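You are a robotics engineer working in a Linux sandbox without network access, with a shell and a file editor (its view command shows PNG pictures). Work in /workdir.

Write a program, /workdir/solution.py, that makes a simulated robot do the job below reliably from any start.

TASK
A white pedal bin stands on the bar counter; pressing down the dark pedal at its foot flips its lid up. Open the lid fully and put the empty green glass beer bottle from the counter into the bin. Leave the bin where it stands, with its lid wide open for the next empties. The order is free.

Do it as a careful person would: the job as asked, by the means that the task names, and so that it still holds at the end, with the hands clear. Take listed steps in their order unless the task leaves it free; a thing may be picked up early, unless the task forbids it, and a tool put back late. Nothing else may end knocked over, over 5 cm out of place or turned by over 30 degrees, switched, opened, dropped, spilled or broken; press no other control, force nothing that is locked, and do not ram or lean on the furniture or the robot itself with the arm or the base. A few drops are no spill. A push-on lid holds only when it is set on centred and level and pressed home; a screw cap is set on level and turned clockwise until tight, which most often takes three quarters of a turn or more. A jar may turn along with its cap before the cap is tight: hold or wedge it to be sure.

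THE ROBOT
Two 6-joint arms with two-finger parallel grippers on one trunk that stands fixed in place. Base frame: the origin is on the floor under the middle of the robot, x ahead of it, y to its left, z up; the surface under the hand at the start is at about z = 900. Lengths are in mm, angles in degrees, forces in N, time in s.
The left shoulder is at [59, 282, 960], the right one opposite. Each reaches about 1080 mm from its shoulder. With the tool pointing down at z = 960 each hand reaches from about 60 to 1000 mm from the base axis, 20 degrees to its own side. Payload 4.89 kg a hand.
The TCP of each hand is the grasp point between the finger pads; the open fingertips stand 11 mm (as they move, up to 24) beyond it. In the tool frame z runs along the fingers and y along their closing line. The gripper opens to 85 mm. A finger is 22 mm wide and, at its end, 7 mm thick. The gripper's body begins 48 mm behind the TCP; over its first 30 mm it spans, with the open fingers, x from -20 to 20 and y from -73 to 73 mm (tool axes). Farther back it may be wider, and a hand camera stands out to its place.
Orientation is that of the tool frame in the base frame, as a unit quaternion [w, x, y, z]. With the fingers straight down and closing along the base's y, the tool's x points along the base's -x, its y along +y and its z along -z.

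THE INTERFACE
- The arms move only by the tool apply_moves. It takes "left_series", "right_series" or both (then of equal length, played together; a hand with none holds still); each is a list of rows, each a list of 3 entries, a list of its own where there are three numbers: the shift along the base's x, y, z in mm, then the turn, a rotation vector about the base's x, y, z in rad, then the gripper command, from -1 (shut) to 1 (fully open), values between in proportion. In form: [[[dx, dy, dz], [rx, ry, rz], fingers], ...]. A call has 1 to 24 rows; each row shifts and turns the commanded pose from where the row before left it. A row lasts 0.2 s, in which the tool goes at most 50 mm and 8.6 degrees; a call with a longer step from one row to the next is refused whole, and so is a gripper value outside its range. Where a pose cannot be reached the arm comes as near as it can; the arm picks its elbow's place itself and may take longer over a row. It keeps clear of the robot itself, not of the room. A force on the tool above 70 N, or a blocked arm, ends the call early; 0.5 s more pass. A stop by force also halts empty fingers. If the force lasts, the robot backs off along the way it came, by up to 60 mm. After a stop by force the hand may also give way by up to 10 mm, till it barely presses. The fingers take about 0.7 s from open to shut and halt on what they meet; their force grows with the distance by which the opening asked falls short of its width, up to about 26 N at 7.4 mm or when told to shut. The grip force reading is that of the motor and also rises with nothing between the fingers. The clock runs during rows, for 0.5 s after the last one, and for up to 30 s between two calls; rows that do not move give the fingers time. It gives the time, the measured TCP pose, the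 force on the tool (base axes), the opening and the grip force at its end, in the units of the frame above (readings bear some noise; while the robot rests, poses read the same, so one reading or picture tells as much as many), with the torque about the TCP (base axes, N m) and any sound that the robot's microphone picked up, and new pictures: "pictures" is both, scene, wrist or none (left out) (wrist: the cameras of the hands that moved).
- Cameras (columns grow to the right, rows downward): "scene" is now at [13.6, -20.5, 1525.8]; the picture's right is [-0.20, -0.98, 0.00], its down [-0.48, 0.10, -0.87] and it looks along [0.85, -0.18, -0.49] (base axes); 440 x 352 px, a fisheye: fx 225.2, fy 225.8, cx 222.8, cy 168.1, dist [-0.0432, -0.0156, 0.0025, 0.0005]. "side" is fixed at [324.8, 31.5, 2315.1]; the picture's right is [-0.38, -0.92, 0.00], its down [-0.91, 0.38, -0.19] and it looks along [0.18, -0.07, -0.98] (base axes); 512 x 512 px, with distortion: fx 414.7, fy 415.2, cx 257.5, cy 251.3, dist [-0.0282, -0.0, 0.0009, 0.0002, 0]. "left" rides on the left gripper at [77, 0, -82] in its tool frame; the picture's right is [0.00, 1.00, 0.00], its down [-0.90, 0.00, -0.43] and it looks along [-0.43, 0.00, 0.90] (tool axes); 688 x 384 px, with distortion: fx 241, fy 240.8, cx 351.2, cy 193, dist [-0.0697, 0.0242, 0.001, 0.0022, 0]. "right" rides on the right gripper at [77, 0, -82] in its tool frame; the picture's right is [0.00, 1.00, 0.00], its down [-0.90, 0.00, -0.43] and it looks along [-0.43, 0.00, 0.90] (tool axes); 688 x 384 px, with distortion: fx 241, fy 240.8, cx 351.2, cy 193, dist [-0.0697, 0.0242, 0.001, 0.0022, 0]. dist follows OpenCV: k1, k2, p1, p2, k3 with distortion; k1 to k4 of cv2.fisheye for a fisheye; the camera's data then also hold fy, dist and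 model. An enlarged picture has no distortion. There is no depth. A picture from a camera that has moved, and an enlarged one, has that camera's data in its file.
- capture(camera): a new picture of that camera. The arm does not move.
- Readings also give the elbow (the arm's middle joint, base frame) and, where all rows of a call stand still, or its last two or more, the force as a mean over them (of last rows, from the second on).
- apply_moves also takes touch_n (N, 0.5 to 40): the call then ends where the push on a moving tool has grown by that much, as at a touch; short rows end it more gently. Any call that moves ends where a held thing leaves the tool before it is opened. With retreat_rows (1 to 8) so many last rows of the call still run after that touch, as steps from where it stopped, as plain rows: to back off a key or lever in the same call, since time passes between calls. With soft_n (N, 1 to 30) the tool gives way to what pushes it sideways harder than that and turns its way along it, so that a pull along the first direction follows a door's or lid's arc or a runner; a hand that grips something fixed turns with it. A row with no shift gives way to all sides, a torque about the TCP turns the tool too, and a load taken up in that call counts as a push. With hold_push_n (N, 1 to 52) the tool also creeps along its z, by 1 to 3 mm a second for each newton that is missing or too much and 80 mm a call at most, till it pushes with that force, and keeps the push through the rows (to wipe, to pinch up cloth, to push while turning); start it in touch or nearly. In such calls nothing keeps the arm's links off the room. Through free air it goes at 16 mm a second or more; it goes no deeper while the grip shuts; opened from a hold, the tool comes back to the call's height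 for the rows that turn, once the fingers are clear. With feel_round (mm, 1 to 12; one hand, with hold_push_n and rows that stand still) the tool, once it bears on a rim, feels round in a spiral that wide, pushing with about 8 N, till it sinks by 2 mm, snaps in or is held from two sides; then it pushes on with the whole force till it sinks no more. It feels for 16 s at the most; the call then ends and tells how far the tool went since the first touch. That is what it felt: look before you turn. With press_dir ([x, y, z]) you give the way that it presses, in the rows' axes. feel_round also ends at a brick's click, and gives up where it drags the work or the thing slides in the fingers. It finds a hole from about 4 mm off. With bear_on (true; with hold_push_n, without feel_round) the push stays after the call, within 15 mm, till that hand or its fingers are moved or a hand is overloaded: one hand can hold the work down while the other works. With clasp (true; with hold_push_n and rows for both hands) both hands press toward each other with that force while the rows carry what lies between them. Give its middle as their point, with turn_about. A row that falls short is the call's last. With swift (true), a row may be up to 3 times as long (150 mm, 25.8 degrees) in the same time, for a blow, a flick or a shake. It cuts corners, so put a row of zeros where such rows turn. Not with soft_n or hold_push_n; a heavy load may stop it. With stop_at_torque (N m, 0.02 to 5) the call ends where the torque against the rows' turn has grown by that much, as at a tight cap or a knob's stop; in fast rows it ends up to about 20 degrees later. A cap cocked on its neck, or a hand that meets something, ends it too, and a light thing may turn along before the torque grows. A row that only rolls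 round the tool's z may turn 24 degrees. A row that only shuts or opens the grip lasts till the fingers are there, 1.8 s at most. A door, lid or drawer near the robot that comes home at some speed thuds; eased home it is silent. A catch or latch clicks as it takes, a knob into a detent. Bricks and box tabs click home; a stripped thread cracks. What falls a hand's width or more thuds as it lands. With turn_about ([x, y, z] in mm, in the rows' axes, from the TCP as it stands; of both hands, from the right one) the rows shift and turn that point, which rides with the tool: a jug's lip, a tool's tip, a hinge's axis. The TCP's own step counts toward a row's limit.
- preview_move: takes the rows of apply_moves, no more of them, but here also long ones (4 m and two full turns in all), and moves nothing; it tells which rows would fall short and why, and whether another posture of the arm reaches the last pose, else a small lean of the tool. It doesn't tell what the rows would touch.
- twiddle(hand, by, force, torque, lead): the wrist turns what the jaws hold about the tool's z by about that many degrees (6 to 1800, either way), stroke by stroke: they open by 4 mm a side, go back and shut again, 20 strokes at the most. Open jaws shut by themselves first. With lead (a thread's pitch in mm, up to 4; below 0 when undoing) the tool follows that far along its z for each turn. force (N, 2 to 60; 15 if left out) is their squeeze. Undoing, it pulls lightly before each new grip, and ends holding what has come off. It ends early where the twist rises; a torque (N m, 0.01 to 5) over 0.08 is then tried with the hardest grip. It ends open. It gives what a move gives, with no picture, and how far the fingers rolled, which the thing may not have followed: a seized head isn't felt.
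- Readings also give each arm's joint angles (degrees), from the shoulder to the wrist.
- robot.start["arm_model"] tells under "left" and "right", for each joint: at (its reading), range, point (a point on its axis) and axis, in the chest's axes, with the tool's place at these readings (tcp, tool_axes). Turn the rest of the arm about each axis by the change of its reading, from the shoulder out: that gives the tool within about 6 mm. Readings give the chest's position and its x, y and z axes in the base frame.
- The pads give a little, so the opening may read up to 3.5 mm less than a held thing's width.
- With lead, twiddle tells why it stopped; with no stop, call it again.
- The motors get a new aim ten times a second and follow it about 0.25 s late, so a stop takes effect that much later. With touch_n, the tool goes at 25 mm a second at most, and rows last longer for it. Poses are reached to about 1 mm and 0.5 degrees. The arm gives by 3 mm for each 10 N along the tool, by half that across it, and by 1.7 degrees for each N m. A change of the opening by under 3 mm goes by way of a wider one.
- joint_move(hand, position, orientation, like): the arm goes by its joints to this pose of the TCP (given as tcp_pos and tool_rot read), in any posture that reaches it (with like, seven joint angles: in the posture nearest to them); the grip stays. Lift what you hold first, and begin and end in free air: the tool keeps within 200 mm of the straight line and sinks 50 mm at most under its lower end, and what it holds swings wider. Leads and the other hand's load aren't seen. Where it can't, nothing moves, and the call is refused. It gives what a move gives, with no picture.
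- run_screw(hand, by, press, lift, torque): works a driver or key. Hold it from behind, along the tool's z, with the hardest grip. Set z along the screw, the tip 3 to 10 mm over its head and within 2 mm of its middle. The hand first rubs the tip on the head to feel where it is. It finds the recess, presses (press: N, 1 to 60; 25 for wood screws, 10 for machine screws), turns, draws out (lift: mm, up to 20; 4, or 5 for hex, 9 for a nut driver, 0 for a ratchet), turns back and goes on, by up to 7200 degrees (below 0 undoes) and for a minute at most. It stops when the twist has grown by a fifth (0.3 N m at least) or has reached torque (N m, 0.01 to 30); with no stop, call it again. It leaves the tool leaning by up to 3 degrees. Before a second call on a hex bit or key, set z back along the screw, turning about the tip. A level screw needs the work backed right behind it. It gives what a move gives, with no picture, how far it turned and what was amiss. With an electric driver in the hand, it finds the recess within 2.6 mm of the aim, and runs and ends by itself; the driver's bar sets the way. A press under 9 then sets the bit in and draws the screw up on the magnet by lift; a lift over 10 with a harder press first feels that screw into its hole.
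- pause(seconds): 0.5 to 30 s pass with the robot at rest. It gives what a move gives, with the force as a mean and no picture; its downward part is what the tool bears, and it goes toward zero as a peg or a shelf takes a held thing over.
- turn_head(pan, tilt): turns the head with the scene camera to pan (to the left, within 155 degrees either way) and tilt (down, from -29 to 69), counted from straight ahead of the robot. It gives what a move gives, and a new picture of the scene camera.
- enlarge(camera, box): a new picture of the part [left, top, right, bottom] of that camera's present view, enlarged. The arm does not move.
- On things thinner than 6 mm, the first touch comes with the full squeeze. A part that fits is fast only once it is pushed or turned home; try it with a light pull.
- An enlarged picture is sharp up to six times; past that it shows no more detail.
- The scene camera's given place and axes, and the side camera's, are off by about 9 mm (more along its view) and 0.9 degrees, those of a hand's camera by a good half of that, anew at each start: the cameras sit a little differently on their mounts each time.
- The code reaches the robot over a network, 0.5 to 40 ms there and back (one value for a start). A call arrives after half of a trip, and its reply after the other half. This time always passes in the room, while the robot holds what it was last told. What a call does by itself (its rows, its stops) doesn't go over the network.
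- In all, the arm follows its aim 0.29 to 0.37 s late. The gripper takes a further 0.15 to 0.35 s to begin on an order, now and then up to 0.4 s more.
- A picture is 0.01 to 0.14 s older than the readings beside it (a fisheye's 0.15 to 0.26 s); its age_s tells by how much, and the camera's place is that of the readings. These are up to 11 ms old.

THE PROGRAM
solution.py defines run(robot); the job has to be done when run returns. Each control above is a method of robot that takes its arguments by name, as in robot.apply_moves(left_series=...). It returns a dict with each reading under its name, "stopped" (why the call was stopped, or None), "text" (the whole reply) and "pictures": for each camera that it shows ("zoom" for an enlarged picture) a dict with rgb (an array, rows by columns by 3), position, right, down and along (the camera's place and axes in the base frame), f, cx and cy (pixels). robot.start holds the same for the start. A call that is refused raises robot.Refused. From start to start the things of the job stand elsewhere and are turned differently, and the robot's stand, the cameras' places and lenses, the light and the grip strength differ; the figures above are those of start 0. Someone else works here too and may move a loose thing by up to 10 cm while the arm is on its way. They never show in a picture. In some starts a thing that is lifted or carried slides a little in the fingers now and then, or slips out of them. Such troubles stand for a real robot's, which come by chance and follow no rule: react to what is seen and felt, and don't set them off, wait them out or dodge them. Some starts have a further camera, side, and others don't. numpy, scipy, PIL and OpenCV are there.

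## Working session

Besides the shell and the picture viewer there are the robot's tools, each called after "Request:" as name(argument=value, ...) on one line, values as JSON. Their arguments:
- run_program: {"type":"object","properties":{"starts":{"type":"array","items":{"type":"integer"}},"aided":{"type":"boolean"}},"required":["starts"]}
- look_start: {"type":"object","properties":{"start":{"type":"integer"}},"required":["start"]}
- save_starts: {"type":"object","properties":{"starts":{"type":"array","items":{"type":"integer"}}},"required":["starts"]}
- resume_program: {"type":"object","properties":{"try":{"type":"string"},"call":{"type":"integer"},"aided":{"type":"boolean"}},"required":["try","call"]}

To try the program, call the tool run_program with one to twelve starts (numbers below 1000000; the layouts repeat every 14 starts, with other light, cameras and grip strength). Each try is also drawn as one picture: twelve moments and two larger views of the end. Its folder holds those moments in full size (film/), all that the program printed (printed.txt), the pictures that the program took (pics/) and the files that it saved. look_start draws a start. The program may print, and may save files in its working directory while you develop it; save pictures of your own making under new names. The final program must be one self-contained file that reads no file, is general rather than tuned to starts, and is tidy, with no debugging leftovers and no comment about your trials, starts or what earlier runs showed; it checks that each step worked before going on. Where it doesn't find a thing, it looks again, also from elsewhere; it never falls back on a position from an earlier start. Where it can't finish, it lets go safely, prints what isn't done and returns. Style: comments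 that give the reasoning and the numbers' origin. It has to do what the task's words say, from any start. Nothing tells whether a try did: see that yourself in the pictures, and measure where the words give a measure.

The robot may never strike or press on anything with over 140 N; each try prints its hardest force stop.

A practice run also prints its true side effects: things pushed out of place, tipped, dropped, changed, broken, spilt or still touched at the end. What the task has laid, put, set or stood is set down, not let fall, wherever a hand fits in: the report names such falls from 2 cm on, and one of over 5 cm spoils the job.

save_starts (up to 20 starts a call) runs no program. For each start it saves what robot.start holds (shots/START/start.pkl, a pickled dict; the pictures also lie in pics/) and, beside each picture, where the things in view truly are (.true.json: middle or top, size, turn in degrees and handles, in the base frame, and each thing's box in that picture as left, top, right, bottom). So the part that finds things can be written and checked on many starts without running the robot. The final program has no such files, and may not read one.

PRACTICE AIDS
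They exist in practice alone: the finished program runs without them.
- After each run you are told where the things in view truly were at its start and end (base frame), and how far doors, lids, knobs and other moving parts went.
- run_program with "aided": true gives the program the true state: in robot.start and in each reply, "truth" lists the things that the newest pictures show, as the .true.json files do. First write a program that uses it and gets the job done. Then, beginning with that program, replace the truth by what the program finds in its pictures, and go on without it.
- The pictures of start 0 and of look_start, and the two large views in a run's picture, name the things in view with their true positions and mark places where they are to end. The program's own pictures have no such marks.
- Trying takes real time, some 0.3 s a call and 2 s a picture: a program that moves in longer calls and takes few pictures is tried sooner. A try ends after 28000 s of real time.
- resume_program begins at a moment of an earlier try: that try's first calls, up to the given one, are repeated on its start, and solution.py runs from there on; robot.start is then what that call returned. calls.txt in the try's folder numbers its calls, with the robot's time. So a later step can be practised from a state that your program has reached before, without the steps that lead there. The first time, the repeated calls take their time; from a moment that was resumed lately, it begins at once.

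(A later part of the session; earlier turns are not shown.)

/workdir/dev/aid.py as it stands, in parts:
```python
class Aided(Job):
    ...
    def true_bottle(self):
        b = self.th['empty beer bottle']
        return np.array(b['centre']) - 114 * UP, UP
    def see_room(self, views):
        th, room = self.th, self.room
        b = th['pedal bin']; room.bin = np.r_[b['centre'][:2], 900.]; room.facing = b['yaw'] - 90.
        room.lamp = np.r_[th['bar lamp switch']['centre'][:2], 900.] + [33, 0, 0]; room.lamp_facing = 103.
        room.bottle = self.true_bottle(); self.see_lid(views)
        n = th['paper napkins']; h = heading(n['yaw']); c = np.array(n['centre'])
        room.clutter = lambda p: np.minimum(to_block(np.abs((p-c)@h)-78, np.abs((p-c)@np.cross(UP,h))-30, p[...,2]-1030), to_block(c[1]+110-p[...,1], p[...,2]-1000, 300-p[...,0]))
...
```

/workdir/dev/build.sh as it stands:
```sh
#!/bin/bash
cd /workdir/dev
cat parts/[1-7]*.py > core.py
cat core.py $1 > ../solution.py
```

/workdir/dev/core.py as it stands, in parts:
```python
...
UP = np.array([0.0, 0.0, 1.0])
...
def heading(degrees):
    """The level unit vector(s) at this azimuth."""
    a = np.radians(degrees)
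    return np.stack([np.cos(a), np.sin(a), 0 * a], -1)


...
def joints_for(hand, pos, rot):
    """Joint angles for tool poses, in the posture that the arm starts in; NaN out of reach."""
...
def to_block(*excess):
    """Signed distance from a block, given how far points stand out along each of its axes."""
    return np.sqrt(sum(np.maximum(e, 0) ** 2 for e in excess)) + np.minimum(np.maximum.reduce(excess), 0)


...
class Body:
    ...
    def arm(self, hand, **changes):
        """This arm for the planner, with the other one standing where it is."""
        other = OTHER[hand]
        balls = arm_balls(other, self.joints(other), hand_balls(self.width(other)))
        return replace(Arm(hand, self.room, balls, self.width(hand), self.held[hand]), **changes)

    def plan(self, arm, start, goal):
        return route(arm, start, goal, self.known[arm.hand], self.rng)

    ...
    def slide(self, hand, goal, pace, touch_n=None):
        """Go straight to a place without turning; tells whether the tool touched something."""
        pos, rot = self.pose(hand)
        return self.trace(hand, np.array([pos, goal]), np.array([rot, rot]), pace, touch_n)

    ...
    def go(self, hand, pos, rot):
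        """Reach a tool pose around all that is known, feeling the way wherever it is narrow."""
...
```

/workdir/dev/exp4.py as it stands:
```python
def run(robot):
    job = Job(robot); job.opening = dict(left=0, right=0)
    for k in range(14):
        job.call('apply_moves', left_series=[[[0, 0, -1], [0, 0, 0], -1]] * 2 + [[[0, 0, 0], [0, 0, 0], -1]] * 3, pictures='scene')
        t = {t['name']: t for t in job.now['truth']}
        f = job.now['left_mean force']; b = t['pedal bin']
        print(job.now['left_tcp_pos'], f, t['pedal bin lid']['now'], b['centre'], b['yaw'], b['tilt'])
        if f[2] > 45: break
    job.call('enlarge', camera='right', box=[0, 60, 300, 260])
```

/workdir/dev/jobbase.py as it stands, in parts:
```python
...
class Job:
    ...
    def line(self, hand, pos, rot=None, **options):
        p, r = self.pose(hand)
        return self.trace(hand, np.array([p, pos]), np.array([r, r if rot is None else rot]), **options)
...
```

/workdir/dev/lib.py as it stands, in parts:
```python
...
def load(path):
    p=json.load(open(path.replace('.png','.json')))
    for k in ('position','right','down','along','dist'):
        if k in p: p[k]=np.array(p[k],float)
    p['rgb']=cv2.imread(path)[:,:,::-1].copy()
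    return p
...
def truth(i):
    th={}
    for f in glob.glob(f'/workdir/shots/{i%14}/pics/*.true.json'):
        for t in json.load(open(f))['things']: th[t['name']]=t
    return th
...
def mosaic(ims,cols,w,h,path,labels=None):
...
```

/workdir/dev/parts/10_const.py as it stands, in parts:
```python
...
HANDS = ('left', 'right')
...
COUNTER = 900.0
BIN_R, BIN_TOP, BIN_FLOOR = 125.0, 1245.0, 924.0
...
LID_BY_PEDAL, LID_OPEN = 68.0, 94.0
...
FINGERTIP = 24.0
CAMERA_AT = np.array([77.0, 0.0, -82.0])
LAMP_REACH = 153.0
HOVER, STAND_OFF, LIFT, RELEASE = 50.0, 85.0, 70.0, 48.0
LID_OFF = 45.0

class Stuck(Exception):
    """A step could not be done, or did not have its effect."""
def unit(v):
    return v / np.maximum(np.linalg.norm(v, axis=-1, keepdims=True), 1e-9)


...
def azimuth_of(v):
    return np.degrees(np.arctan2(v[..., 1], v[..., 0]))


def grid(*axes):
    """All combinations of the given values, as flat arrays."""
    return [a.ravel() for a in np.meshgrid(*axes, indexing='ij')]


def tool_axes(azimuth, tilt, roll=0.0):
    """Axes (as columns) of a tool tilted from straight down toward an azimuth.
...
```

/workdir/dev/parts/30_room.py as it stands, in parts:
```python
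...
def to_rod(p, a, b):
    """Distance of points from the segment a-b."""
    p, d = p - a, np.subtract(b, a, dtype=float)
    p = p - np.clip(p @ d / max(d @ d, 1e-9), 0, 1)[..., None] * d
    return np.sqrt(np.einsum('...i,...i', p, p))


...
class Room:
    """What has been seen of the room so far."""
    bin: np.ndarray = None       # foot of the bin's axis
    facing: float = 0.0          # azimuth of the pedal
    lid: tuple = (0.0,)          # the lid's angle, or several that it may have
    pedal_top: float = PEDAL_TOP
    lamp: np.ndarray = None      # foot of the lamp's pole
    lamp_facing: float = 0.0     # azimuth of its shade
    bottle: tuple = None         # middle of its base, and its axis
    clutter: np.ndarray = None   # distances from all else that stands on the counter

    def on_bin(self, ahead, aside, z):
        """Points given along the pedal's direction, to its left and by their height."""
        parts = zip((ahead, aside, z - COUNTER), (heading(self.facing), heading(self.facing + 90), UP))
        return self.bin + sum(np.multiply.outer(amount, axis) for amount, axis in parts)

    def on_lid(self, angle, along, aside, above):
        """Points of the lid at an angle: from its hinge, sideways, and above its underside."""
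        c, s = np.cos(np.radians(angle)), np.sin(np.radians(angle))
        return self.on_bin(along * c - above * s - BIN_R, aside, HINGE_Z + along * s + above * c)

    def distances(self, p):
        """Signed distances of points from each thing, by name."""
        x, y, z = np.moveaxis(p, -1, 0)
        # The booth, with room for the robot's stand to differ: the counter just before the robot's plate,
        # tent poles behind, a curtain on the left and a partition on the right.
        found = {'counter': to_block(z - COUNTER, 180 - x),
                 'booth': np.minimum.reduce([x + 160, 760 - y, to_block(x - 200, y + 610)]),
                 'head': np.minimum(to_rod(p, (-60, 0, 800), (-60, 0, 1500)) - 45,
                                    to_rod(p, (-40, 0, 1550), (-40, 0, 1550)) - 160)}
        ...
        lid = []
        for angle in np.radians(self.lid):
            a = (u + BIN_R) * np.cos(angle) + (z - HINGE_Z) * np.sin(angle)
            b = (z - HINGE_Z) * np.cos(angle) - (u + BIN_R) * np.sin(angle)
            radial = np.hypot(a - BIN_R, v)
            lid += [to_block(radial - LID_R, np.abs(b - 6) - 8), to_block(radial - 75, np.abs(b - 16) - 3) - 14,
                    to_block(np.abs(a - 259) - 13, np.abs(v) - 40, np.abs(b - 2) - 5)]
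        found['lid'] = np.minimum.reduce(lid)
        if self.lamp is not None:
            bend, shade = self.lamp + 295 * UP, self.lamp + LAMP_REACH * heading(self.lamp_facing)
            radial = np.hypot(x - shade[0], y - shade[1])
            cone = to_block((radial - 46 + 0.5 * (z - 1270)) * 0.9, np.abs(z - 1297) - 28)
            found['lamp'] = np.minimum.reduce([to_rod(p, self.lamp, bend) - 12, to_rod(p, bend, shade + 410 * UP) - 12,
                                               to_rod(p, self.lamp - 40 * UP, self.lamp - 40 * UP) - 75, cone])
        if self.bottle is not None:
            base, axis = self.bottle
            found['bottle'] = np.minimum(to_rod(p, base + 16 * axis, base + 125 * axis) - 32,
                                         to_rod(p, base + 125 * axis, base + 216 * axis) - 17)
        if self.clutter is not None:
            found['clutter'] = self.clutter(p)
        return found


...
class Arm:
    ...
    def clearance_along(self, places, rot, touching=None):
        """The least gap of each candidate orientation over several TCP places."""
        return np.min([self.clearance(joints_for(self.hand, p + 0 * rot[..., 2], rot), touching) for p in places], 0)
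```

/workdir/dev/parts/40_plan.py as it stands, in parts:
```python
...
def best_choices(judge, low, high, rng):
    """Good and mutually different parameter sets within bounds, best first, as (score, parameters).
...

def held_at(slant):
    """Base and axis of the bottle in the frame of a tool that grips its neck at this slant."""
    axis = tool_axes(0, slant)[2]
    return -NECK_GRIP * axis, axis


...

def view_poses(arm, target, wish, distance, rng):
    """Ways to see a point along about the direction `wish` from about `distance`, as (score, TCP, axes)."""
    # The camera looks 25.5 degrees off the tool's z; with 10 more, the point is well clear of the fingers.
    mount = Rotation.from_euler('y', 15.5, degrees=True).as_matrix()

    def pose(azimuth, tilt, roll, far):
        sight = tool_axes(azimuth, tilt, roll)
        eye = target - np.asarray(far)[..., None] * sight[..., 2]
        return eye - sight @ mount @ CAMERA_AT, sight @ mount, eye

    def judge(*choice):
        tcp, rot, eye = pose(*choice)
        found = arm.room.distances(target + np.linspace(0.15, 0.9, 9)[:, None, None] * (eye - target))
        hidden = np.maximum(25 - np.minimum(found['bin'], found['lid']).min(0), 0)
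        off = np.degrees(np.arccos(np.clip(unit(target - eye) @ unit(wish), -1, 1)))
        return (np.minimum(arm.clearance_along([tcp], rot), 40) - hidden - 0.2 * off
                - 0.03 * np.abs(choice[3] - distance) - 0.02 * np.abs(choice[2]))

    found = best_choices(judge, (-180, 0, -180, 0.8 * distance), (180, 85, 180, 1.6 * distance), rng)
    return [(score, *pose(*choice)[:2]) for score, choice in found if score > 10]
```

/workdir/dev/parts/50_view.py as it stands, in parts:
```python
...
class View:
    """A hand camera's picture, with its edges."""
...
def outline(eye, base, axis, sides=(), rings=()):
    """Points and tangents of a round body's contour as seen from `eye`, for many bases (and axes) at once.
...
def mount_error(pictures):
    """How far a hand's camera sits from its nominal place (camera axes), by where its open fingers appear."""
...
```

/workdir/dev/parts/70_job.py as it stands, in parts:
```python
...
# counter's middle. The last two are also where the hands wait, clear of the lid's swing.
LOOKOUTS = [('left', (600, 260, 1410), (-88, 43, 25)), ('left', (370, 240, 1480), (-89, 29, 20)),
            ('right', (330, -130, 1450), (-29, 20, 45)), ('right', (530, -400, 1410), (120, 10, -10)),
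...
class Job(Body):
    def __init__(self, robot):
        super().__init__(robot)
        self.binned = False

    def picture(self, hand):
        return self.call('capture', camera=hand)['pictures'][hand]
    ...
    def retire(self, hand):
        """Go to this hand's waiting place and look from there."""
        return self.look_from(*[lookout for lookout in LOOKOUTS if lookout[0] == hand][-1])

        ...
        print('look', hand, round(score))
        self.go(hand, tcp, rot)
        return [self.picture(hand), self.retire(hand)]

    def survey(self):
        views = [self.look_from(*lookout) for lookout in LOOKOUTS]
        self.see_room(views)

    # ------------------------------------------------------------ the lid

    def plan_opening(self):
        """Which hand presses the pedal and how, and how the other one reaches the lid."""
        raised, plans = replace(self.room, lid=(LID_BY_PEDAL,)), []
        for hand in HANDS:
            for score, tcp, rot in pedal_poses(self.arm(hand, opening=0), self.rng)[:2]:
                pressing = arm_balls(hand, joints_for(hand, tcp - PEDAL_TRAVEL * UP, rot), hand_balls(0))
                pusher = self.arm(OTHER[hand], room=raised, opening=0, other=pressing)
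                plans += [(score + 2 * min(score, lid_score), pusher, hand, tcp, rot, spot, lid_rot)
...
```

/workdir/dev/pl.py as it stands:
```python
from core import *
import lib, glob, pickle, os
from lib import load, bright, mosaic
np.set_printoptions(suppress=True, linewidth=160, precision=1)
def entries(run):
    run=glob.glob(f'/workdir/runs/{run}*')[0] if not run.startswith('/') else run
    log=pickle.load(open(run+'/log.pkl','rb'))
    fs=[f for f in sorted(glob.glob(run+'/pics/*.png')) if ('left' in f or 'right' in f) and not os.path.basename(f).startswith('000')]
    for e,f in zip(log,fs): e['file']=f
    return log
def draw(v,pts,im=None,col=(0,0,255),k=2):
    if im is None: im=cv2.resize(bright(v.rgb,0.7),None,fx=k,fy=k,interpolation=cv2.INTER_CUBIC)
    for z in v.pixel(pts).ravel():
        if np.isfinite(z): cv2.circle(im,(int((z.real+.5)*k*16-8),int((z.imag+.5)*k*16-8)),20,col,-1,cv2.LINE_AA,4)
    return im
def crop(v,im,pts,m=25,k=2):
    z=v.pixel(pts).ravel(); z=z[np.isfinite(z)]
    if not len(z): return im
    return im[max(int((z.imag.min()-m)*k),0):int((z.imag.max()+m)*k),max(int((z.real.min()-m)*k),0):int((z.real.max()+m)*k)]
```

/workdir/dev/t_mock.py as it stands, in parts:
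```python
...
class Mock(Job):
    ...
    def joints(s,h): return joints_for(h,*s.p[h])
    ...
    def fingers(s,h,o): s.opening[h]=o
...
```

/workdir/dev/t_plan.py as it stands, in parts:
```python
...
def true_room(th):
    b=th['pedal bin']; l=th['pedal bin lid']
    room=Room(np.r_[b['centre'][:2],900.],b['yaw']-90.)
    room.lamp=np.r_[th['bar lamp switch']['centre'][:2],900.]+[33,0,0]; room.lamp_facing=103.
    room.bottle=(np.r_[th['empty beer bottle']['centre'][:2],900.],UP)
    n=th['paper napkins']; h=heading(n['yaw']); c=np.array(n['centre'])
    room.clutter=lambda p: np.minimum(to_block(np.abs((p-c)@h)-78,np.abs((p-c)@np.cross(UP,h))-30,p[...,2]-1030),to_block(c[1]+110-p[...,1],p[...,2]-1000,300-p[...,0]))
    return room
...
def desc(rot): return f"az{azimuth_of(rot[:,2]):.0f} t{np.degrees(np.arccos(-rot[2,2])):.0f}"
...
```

```bash
cd /workdir/dev; cat g1.py; python - <<'E'
import re
s=open('parts/10_const.py').read()
s=s.replace("CAMERA_AT = np.array([77.0, 0.0, -82.0])","CAMERA_AT = np.array([76.7, 0.0, -81.3])\nCAMERA_AXES = np.array([[0, 1, 0], [-0.903, 0, -0.43], [-0.43, 0, 0.903]])")
open('parts/10_const.py','w').write(s)
E
./build.sh aid.py
cat > g2.py <<'E'
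from pl import *
import time
for run in ('014_start1','014_start2','014_start5'):
    es=entries(run)
    for hand in HANDS:
        ps=[load(e['file']) for e in es if e['hand']==hand and e['width']>84]
        t=time.time()
        print(run,hand,len(ps),mount_error(ps),round(time.time()-t,1),[mount_error([p])[0].round(1).tolist() for p in ps[:5]])
        e=[e for e in es if e['hand']==hand][0]; p=load(e['file']); tcp,rot=e['pose']
        print('   nominal',((p['position']-tcp)@rot).round(2), (np.array([p['right'],p['down'],p['along']])@rot).round(4).tolist())
E
python g2.py
```

```text
from pl import *
def seg(a,b,n):
    a,b=np.array(a,float),np.array(b,float); t=(np.arange(n)[:,None]+.5)/n
    return a+t*(b-a), np.tile(unit(b-a),(n,1))
def pads(w=85,tip=11,back=-26.5,th=7,hx=11):
    P=[];T=[]
    for s in (-1,1):
        y=s*w/2; yo=s*(w/2+th)
        for a,b,n in (((hx,y,back),(hx,y,tip),8),((hx,yo,back),(hx,yo,tip),8),((hx,y,tip),(-hx,y,tip),4),((-hx,y,tip),(-hx,y,back),8),((hx,y,back),(-hx,y,back),5),((hx,y,tip),(hx,yo,tip),2),((hx,y,back),(hx,yo,back),2)):
            p,t=seg(a,b,n); P.append(p); T.append(t)
    return np.vstack(P),np.vstack(T)
if __name__=='__main__':
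  ims=[]
  for run in ('014_start2','014_start5','014_start1'):
    E=entries(run)
    for i in (0,2):
        e=E[i]; v=View(load(e['file'])); tcp,rot=e['pose']; P,T=pads(); P=tcp+P@rot.T
        ims.append(crop(v,draw(v,P,k=3),P,20,3))
  mosaic(ims,2,1000,400,'m.png')
014_start1 left 4 (array([  1.9,  -0.4, -12. ]), np.float64(0.7036099633459678)) 0.4 [[1.9, -0.4, -12.0], [1.9, -0.4, -12.0], [1.9, -0.6, -11.6], [1.9, -0.4, -12.0]]
   nominal [ 76.8   0.5 -80.8] [[0.0018, 1.0, 0.0007], [-0.9033, 0.0019, -0.429], [-0.429, 0.0, 0.9034]]
014_start1 right 3 (array([ 2.4,  1.9, 12. ]), np.float64(0.6098649334830615)) 0.3 [[2.4, 1.9, 12.0], [2.4, 1.9, 12.0], [2.2, 1.1, 13.5]]
   nominal [ 77.5   0.9 -81.3] [[0.0005, 1.0, 0.0015], [-0.9032, 0.0011, -0.4293], [-0.4293, -0.001, 0.9032]]
014_start2 left 10 (array([-4.5,  4.1,  1.5]), np.float64(0.6240933112185176)) 0.9 [[-4.5, 4.1, 1.5], [-4.3, 3.9, 1.9], [-4.5, 3.9, 1.5], [-4.3, 3.9, 2.2], [-4.5, 4.1, 1.5]]
   nominal [ 76.4   0.7 -81.1] [[-0.0005, 1.0, -0.0004], [-0.9024, -0.0006, -0.4308], [-0.4308, 0.0001, 0.9024]]
014_start2 right 12 (array([-0.4,  5.4,  7.1]), np.float64(0.6480689540448735)) 1.1 [[-0.2, 5.6, 7.1], [-0.4, 5.4, 7.1], [-0.4, 5.4, 7.1], [-0.4, 5.8, 6.8], [-0.4, 5.4, 7.1]]
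   nominal [ 77.    0.6 -81.2] [[0.0015, 1.0, 0.0003], [-0.902, 0.0015, -0.4317], [-0.4316, 0.0003, 0.9021]]
014_start5 left 4 (array([ 0.4,  0.9, -2.6]), np.float64(0.7111788861356472)) 0.4 [[0.4, 0.8, -2.6], [0.4, 0.9, -2.6], [0.4, 0.9, -2.6], [0.4, 0.9, -2.6]]
   nominal [ 76.9   0.5 -81.1] [[-0.0003, 1.0, 0.0014], [-0.9027, 0.0004, -0.4303], [-0.4303, -0.0013, 0.9027]]
014_start5 right 3 (array([-0.2, -2.1,  9.8]), np.float64(0.6636724244163145)) 0.3 [[-0.2, -2.8, 11.2], [-0.2, -2.1, 9.8], [-0.4, -2.1, 9.8]]
   nominal [ 77.1   0.6 -81.3] [[-0.0005, 1.0, -0.0], [-0.9035, -0.0005, -0.4287], [-0.4287, -0.0002, 0.9034]]
```

```bash
cd /workdir/dev; cat > g3.py <<'E'
from pl import *
from lib import truth
import matplotlib
E
cat > g3.py <<'E'
from pl import *
from lib import truth
ims=[]
for i in range(14):
    th=truth(i); im=np.full((560,440,3),255,np.uint8)
    P=lambda p:(int((p[0]-120)*.5),int((620-p[1])*.5))
    s=''
    for n,t in th.items():
        c=np.array(t['centre'],float)
        if 'size' in t:
            h=heading(t['yaw']); k=np.cross(UP,h); a,b,_=np.array(t['size'])/2
            if n in('pedal bin','empty beer bottle','paper cup','cream bowl'): cv2.circle(im,P(c),int(a/2),(0,0,0),1)
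            else: cv2.polylines(im,[np.array([P(c+x*a*h+y*b*k) for x,y in((1,1),(1,-1),(-1,-1),(-1,1))])],True,(0,0,0))
            cv2.putText(im,f"{t['foot_top_z'][1]-900:.0f}",P(c),0,.4,(200,0,0))
            if n=='pedal bin':
                f=heading(t['yaw']-90); cv2.line(im,P(c+125*f),P(c+175*f),(0,0,255),6)
            if n=='napkin holder':
                bb=np.array(th['pedal bin']['centre'],float)-c
                s+=f" holder {c[:2]} yaw {t['yaw']} gap {to_block(abs(bb@h)-a,abs(bb@k)-b)-125:.0f}"
        if n=='bar lamp switch':
            cv2.circle(im,P(c+[-2,150,0]),22,(0,150,0)); cv2.circle(im,P(c+[33,0,0]),6,(0,150,0),-1)
    cv2.putText(im,f'L{i}',(5,20),0,.7,(0,0,0),2); ims.append(im); print(i,s,len(th))
mosaic(ims,5,396,504,'m.png')
E
python g3.py
```

```text
0  holder [659. 150.] yaw -70.0 gap 43 15
1  holder [676. 100.] yaw -70.0 gap 91 16
2  holder [688. 100.] yaw -70.0 gap 9 16
3  holder [673. 150.] yaw -70.0 gap 52 16
4  holder [681. 100.] yaw -70.0 gap 10 16
5  holder [696. 155.] yaw -70.0 gap 32 15
6  holder [650. 150.] yaw -70.0 gap 9 16
7  holder [596. 100.] yaw -70.0 gap 9 15
8  holder [725. 150.] yaw -70.0 gap 37 16
9  holder [644. 105.] yaw -70.0 gap 11 16
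10  holder [697. 105.] yaw -70.0 gap 11 16
11  holder [694. 150.] yaw -70.0 gap 106 16
12  holder [674. 150.] yaw -70.0 gap 9 16
13  holder [693. 150.] yaw -70.0 gap 10 16
```

View /workdir/dev/m.png

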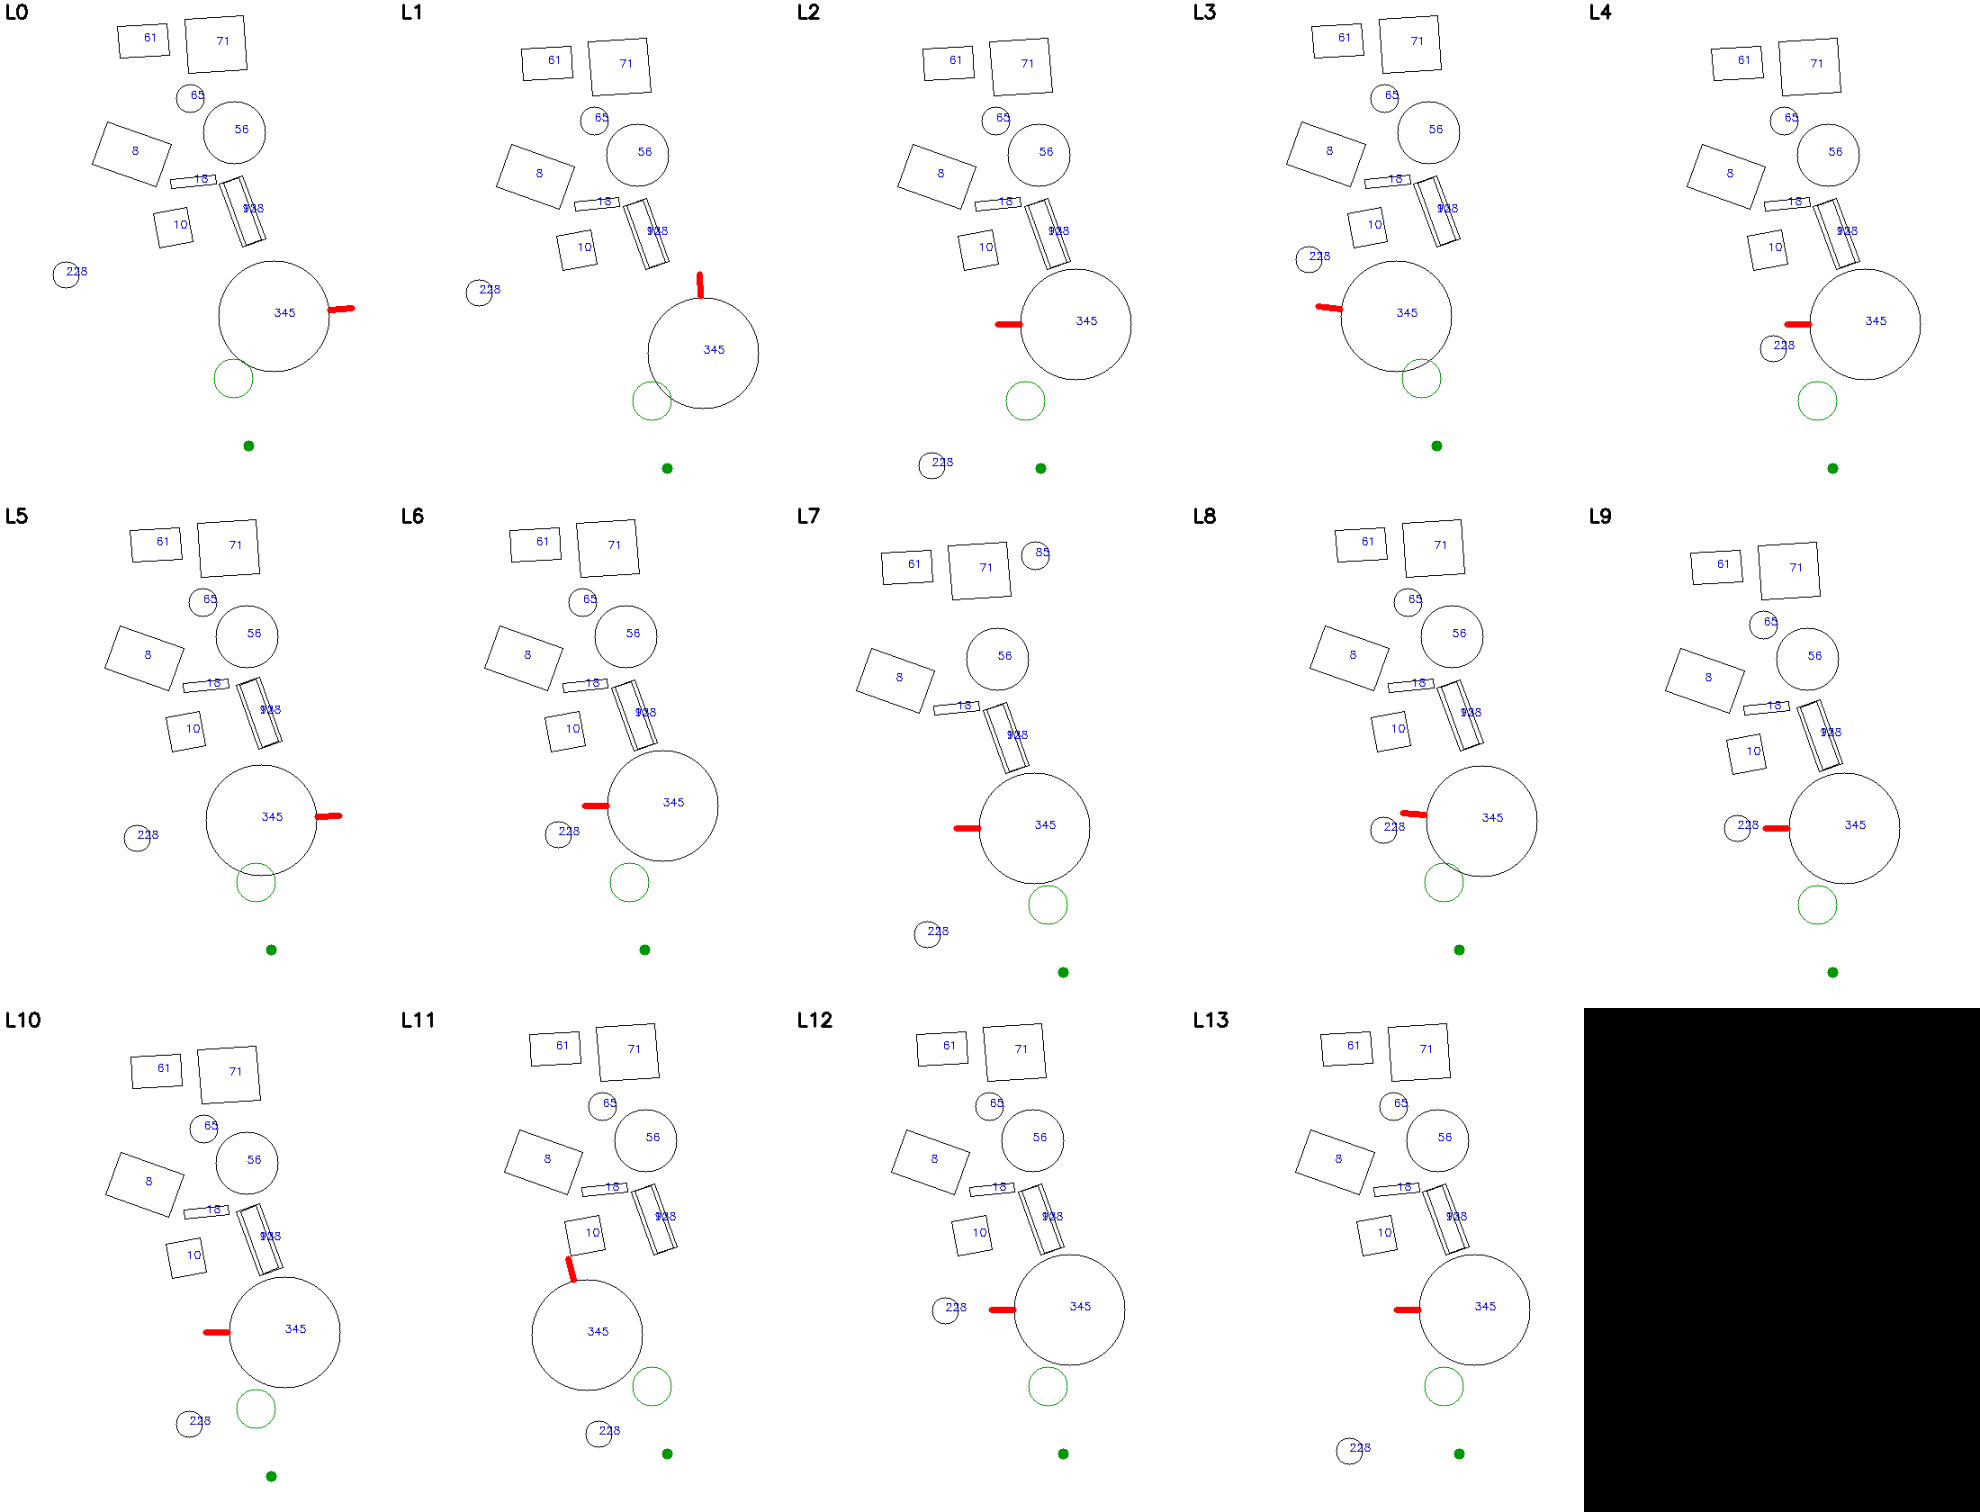

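```bash
cd /workdir/dev; cat >> pl.py <<'E'
def views(run, cache={}):
    es=entries(run); err={}
    for hand in HANDS:
        err[hand]=mount_error([load(e['file']) for e in es if e['hand']==hand and e['width']>84][:4])[0]
    for e in es: e['v']=View(load(e['file']),err[e['hand']])
    return es
E
cat > g4.py <<'E'
from pl import *
ims=[]
for run in ('014_start1','014_start2','014_start5'):
    es=views(run)
    for e in es[2:5]:
        th=es[4]['truth']; b=np.r_[th['pedal bin']['centre'][:2],900.]; sw=np.r_[th['bar lamp switch']['centre'][:2],900.]; v=e['v']
        P,T=outline(v.eye,b,UP,[((10,125),(345,125),12)],[(0,125,np.arange(-80,81,10)),(347,127,np.arange(-90,91,10)),(360,127,np.arange(0,360,10))])
        Q,T=outline(v.eye,sw+[-2,150,0],UP,[((370,43),(422,18),5)],[(370,43,np.arange(0,360,20)),(422,18,np.arange(0,360,30))])
        im=draw(v,P,k=3); draw(v,Q,im,(0,255,0),k=3)
        ims.append(crop(v,im,np.vstack([P[24+17:],Q]),15,3))
mosaic(ims,3,660,560,'m.png')
E
python g4.py
```

```text
(no output)
```

View /workdir/dev/m.png

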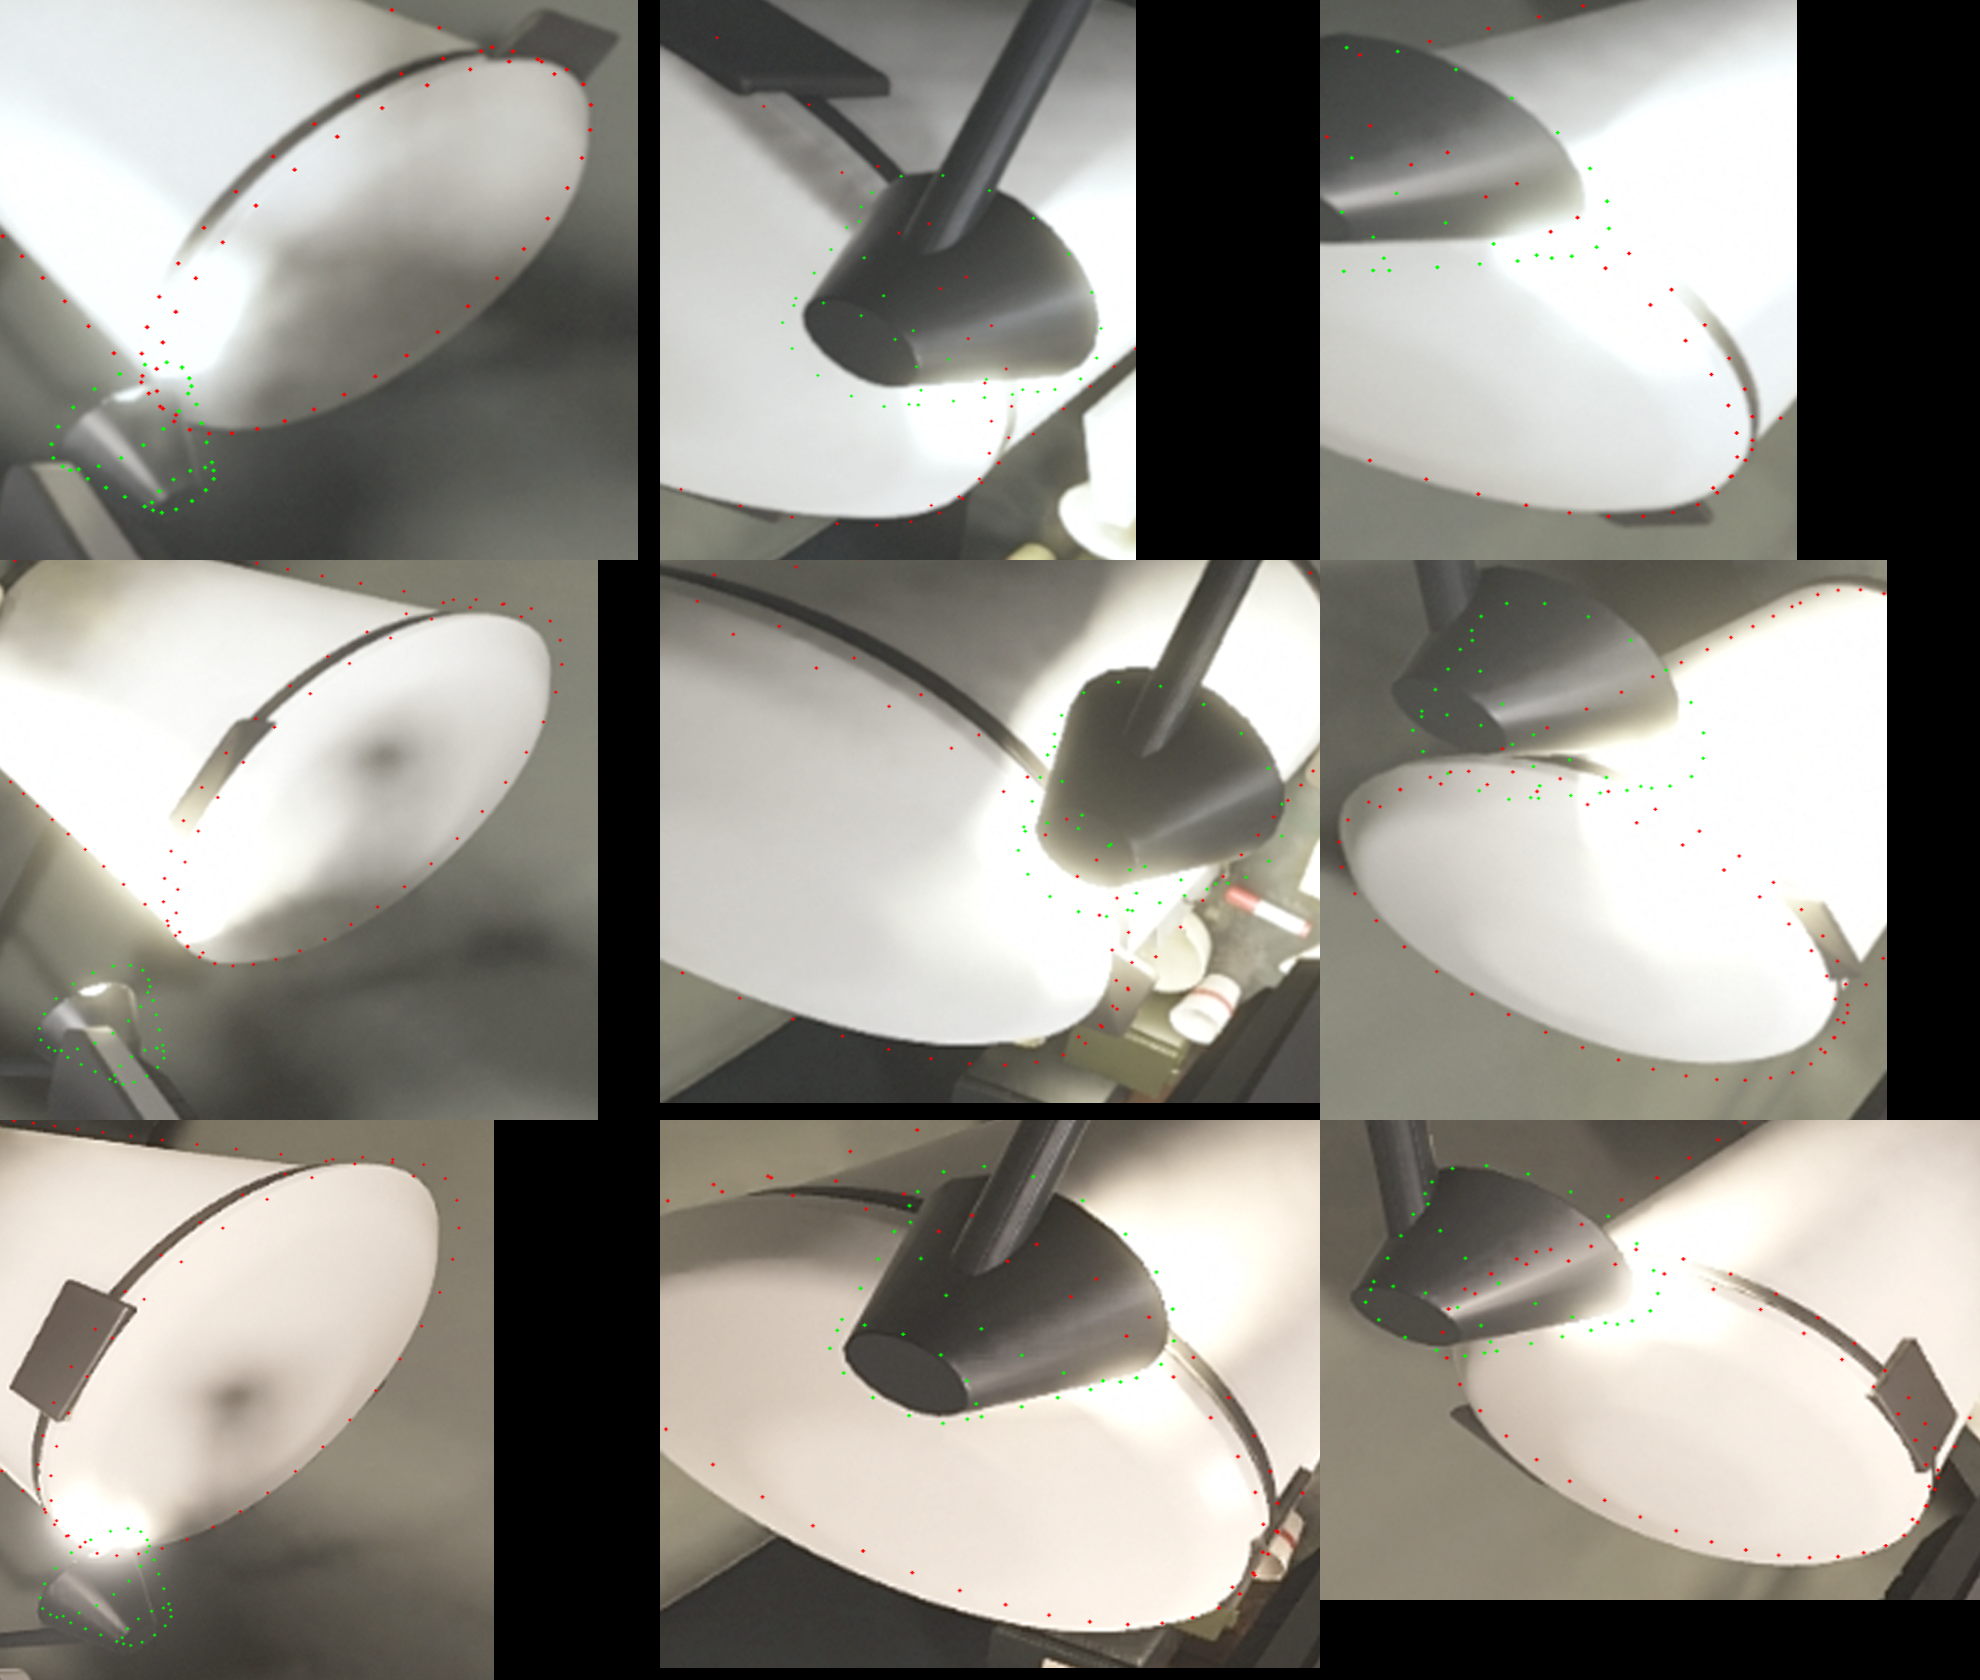

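```bash
cd /workdir/dev; python - <<'E'
s=open('parts/30_room.py').read()
old=s[s.index("        if self.lamp is not None:\n            bend"):s.index("        if self.bottle is not None:\n            base, axis = self.bottle")]
s=s.replace(old,"        found['lamp'] = self.to_lamp(p)\n")
s=s.replace('''    def distances(self, p):''','''    def lid_edge(self, *angles):
        """Points all round the lid's edge and on its dome, at each of these angles."""
        angle, around, ring = grid(angles, np.radians(np.arange(0, 360, 4)), np.arange(len(LID_RINGS)))
        above, radius = LID_RINGS[ring].T
        return self.on_lid(angle, BIN_R + radius * np.cos(around), radius * np.sin(around), above)

    def to_lamp(self, p):
        """Distance from the lamp: its foot, its pole, the arm that rises from that, and the conical shade."""
        foot = self.shade - LAMP_REACH * heading(self.lamp_facing)
        bend, height = foot + 295 * UP, p[..., 2] - COUNTER
        flare = (SHADE[0][1] - SHADE[1][1]) / (SHADE[1][0] - SHADE[0][0])
        radial = np.linalg.norm((p - self.shade)[..., :2], axis=-1) - SHADE[0][1] + flare * (height - SHADE[0][0])
        cone = to_block(radial / np.hypot(1, flare), np.maximum(SHADE[0][0] - height, height - SHADE[1][0]))
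        return np.minimum.reduce([to_rod(p, foot, bend) - 12, to_rod(p, bend, self.shade + 405 * UP) - 10,
                                  np.linalg.norm(p - foot + 40 * UP, axis=-1) - 75, cone])

    def distances(self, p):''')
s=s.replace('''    lamp: np.ndarray = None      # foot of the lamp's pole
    lamp_facing: float = 0.0     # azimuth of its shade
''','''    shade: np.ndarray = None     # the place on the counter under the lamp's shade
    lamp_facing: float = 0.0     # azimuth from the lamp's pole to its shade
''')
open('parts/30_room.py','w').write(s)
s=open('parts/10_const.py').read()
s=s.replace("LAMP_REACH = 153.0","LAMP_REACH, SHADE = 150.0, ((370.0, 42.0), (422.0, 18.0))\nLID_RINGS = np.array([(0, 126), (12, 124), (22, 100)], float)\nSWING = np.linspace(0, LID_OPEN, 32)")
open('parts/10_const.py','w').write(s)

s=open('parts/40_plan.py').read()
s=s.replace('''def held_at(slant):''','''def shifts_for_lid(room, angles, margin, wish):
    """Shifts of the bin near to `wish` that keep its lid at these angles off the lamp, best first."""
    shifts = wish + np.stack(grid(*[np.arange(-60, 61, 2.0)] * 2, [0]), -1)
    edge = room.lid_edge(*angles)
    edge = edge[room.to_lamp(edge) < np.linalg.norm(wish) + 60]
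    shifts = shifts[[room.to_lamp(edge + shift).min(initial=99) >= margin for shift in shifts]]
    around = np.radians(np.arange(0, 360, 5))
    foot = np.vstack([room.on_bin(BIN_R * np.cos(around), BIN_R * np.sin(around), COUNTER + 30),
                      room.on_bin(np.full(5, 175.0), np.linspace(-45, 45, 5), COUNTER + 30)])
    found = room.distances(foot + shifts[:, None])
    gap = np.minimum.reduce([found[name] for name in ('lamp', 'bottle', 'clutter') if name in found]).min(-1)
    return shifts[np.argsort(np.linalg.norm(shifts - wish, axis=1) + 1.5 * np.maximum(6 - gap, 0))]


def push_poses(arm, shift, rng):
    """Ways to slide the bin by `shift` with shut fingers, as (score, TCP at the first touch, axes).

    The push aims at the bin's axis, so that it does not turn, and is low, so that it does not tip."""
    way, moved = unit(shift), replace(arm, room=replace(arm.room, bin=arm.room.bin + shift))

    def pose(swing, tilt, roll, height):
        rot = tool_axes(azimuth_of(way) + swing, tilt, roll)
        return arm.room.bin - (BIN_R + 5) * way + np.multiply.outer(height, UP) - FINGERTIP * rot[..., 2], rot

    def judge(*choice):
        tcp, rot = pose(*choice)
        gap = np.minimum.reduce([arm.clearance_along([tcp - PUSH_OFF * way], rot),
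                                 arm.clearance_along([tcp], rot, ['bin']),
                                 moved.clearance_along([tcp + shift], rot, ['bin'])])
        # Only the tips may touch, so the fingers must point at the wall by 30 degrees or more.
        return np.where(rot[..., 2] @ way > 0.5, np.minimum(gap, 22) - 0.04 * (choice[3] - 70), -99)

    found = best_choices(judge, (-60, 30, -180, 70), (60, 95, 180, 190), rng)
    return [(score, *pose(*choice)) for score, choice in found if score > 3]


def held_at(slant):''').replace("\n\n\n\n\ndef view_poses","\n\n\ndef view_poses")
open('parts/40_plan.py','w').write(s)
s=open('parts/10_const.py').read()
s=s.replace("LID_OFF = 45.0","LID_OFF, PUSH_OFF = 45.0, 35.0")
open('parts/10_const.py','w').write(s)

s=open('parts/70_job.py').read()
s=s.replace('''    # ------------------------------------------------------------ the lid
''','''    # ------------------------------------------------------------ the bin

    def push_bin(self, shift):
        """Slide the bin a little way with the fingertips."""
        plans = [(*pose, hand) for hand in HANDS for pose in push_poses(self.arm(hand, opening=0), shift, self.rng)[:2]]
        way = unit(shift)
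        for score, tcp, rot, hand in sorted(plans, key=lambda plan: -plan[0]):
            goal = joints_for(hand, tcp - PUSH_OFF * way, rot)
            if self.plan(self.arm(hand, opening=0), self.joints(hand), goal) is not None:
                break
        else:
            raise Stuck('neither hand can reach the side of the bin')
        print('push', shift, hand, round(score), tcp.round(), rot[:, 2].round(2))
        self.fingers(hand, 0)
        self.go(hand, tcp - PUSH_OFF * way, rot)
        if not self.slide(hand, tcp + 20 * way, 2, touch_n=2):
            raise Stuck('the bin is not where it was seen')
        start = self.pose(hand)[0]
        blocked = self.shift(hand, shift + 2 * way, 2, touch_n=18)
        print('   touch', ((start - tcp) @ way).round(1), blocked, self.now[hand + '_force'])
        moved = (self.pose(hand)[0] - start) * [1, 1, 0]
        self.room.bin, self.bin_moved = self.room.bin + moved, self.bin_moved + moved
        self.slide(hand, tcp - PUSH_OFF * way, 8)
        self.retire(hand)
        self.fingers(hand, 85)

    # ------------------------------------------------------------ the lid
''')
s=s.replace("        self.binned = False\n","        self.binned = False\n        self.bin_moved = np.zeros(3)\n")
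s=s.replace("""LOOKOUTS = [('left', (600, 260, 1410), (-88, 43, 25)), ('left', (370, 240, 1480), (-89, 29, 20)),""","""LOOKOUTS = [('left', (640, 200, 1420), (-110, 10, 0)), ('left', (513, 282, 1400), (-30, 0, 0)), ('left', (370, 240, 1480), (-89, 15, 20)),""")
open('parts/70_job.py','w').write(s)

s=open('t_plan.py').read()
s=s.replace("room.lamp=np.r_[th['bar lamp switch']['centre'][:2],900.]+[33,0,0]; room.lamp_facing=103.","room.shade=np.r_[th['bar lamp switch']['centre'][:2],900.]+[-2,147,0]; room.lamp_facing=103.")
open('t_plan.py','w').write(s)
s=open('aid.py').read()
s=s.replace("room.lamp = np.r_[th['bar lamp switch']['centre'][:2], 900.] + [33, 0, 0]; room.lamp_facing = 103.","room.shade = np.r_[th['bar lamp switch']['centre'][:2], 900.] + [-2, 147, 0]; room.lamp_facing = 103.")
open('aid.py','w').write(s)
E
./build.sh aid.py; cat t_look.py
cat > t_push.py <<'E'
from t_mock import *
for i in range(14):
    room=true_room(truth(i)); j=Mock(room); j.survey(); t=time.time()
    g=room.to_lamp(room.lid_edge(*SWING)).min(); print('layout',i,'gap',round(g,1),'open',room.to_lamp(room.lid_edge(94)).min().round(1))
    if g<4:
        sh=shifts_for_lid(room,SWING,5,np.zeros(3)); print('  shifts',sh[:3,:2].tolist(),round(time.time()-t,1))
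        for shift in (sh[0],None):
            if shift is None:
                room.lid=(94,); shift=shifts_for_lid(room,[94],3,-sh[0])[0]
            for hand in HANDS:
                ps=push_poses(j.arm(hand,opening=0),shift,j.rng)
                if ps:
                    sc,tcp,rot=ps[0]; print('  ',shift[:2],hand,round(sc),tcp.round(),desc(rot),j.plan(j.arm(hand,opening=0),j.joints(hand),joints_for(hand,tcp-PUSH_OFF*unit(shift),rot)) is not None)
            room.bin=room.bin+shift
E
python t_push.py
```

```text
from core import *
from t_plan import true_room, truth, desc
np.set_printoptions(suppress=True)
rooms=[true_room(truth(i)) for i in range(14)]
pts=[]
for r in rooms:
    pts+=[r.bin+128*heading(a)+z*UP for a in (0,90,180,270) for z in (20,360)]+[r.bottle[0]+z*UP for z in (0,0,228,228)]+[r.lamp,r.lamp+400*UP+153*heading(103)]
pts+=[[x,y,z] for x in (270,400,550) for y in (-520,-300,-100,150) for z in (900,1130)]*2
pts=np.array(pts,float)
C=np.array([[0,1,0],[-.903,0,-.43],[-.43,0,.903]])
def cover(tcp,rot):
    c=np.einsum('nkj,nji->nki',pts[None]-tcp[:,None],rot)-CAMERA_AT; c=c@C.T
    u=c[...,0]/np.maximum(c[...,2],1)*230; v=c[...,1]/np.maximum(c[...,2],1)*235+193
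    return ((abs(u)<330)&(v>8)&(v<225+np.maximum(abs(u)-130,0)*0.55)).mean(1)
rng=np.random.default_rng(0)
far=(np.array([[0,0,3000.]]),np.array([1.]))
for hand,eye,wait in (('left',(330,300,1400),1),('left',(640,300,1400),0),('right',(250,-150,1400),0),('right',(380,-480,1400),1),('right',(560,-600,1400),0)):
    def judge(x,y,z,az,t,ro):
        tcp=np.c_[x,y,z]; rot=tool_axes(az,t,ro); q=joints_for(hand,tcp,rot)
        c=Arm(hand,Room(),far,85).clearance(q)
        for i in (0,1,3,11,12): c=np.minimum(c,Arm(hand,replace(rooms[i],lid=(0,35,68,94),clutter=None),far,85).clearance(q)-(50 if wait else 0))
        lim=np.nan_to_num(np.degrees(np.minimum(q-Q_LOW,Q_HIGH-q)).min(1))
        return np.minimum(c,45)+100*cover(tcp,rot)-0.08*np.linalg.norm(tcp+rot@CAMERA_AT-eye,axis=1)+3*np.minimum(lim,5)-0.03*abs(ro)
    f=best_choices(judge,(eye[0]-150,eye[1]-150,1300,-180,0,-180),(eye[0]+200,eye[1]+200,1500,180,70,180),rng)
    for s,c in f[:3]:
        rot=tool_axes(*c[3:]); print(hand,round(s),c.round(),'cover',cover(c[None,:3],rot[None]).round(2),'eye',(c[:3]+rot@CAMERA_AT).round(),np.degrees(joints_for(hand,c[:3],rot)).round())
    route FAIL left 0.0Traceback (most recent call last):
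  File "/workdir/dev/t_push.py", line 3, in <module>
    room=true_room(truth(i)); j=Mock(room); j.survey(); t=time.time()
                                            ~~~~~~~~^^
  File "/workdir/dev/core.py", line 825, in survey
    views = [self.look_from(*lookout) for lookout in LOOKOUTS]
             ~~~~~~~~~~~~~~^^^^^^^^^^
  File "/workdir/dev/core.py", line 807, in look_from
    self.go(hand, np.array(pos, float), tool_axes(*angles))
    ~~~~~~~^^^^^^^^^^^^^^^^^^^^^^^^^^^^^^^^^^^^^^^^^^^^^^^^
  File "/workdir/dev/core.py", line 776, in go
    raise Stuck(f'there is no clear way for the {hand} hand')
core.Stuck: there is no clear way for the left hand
```

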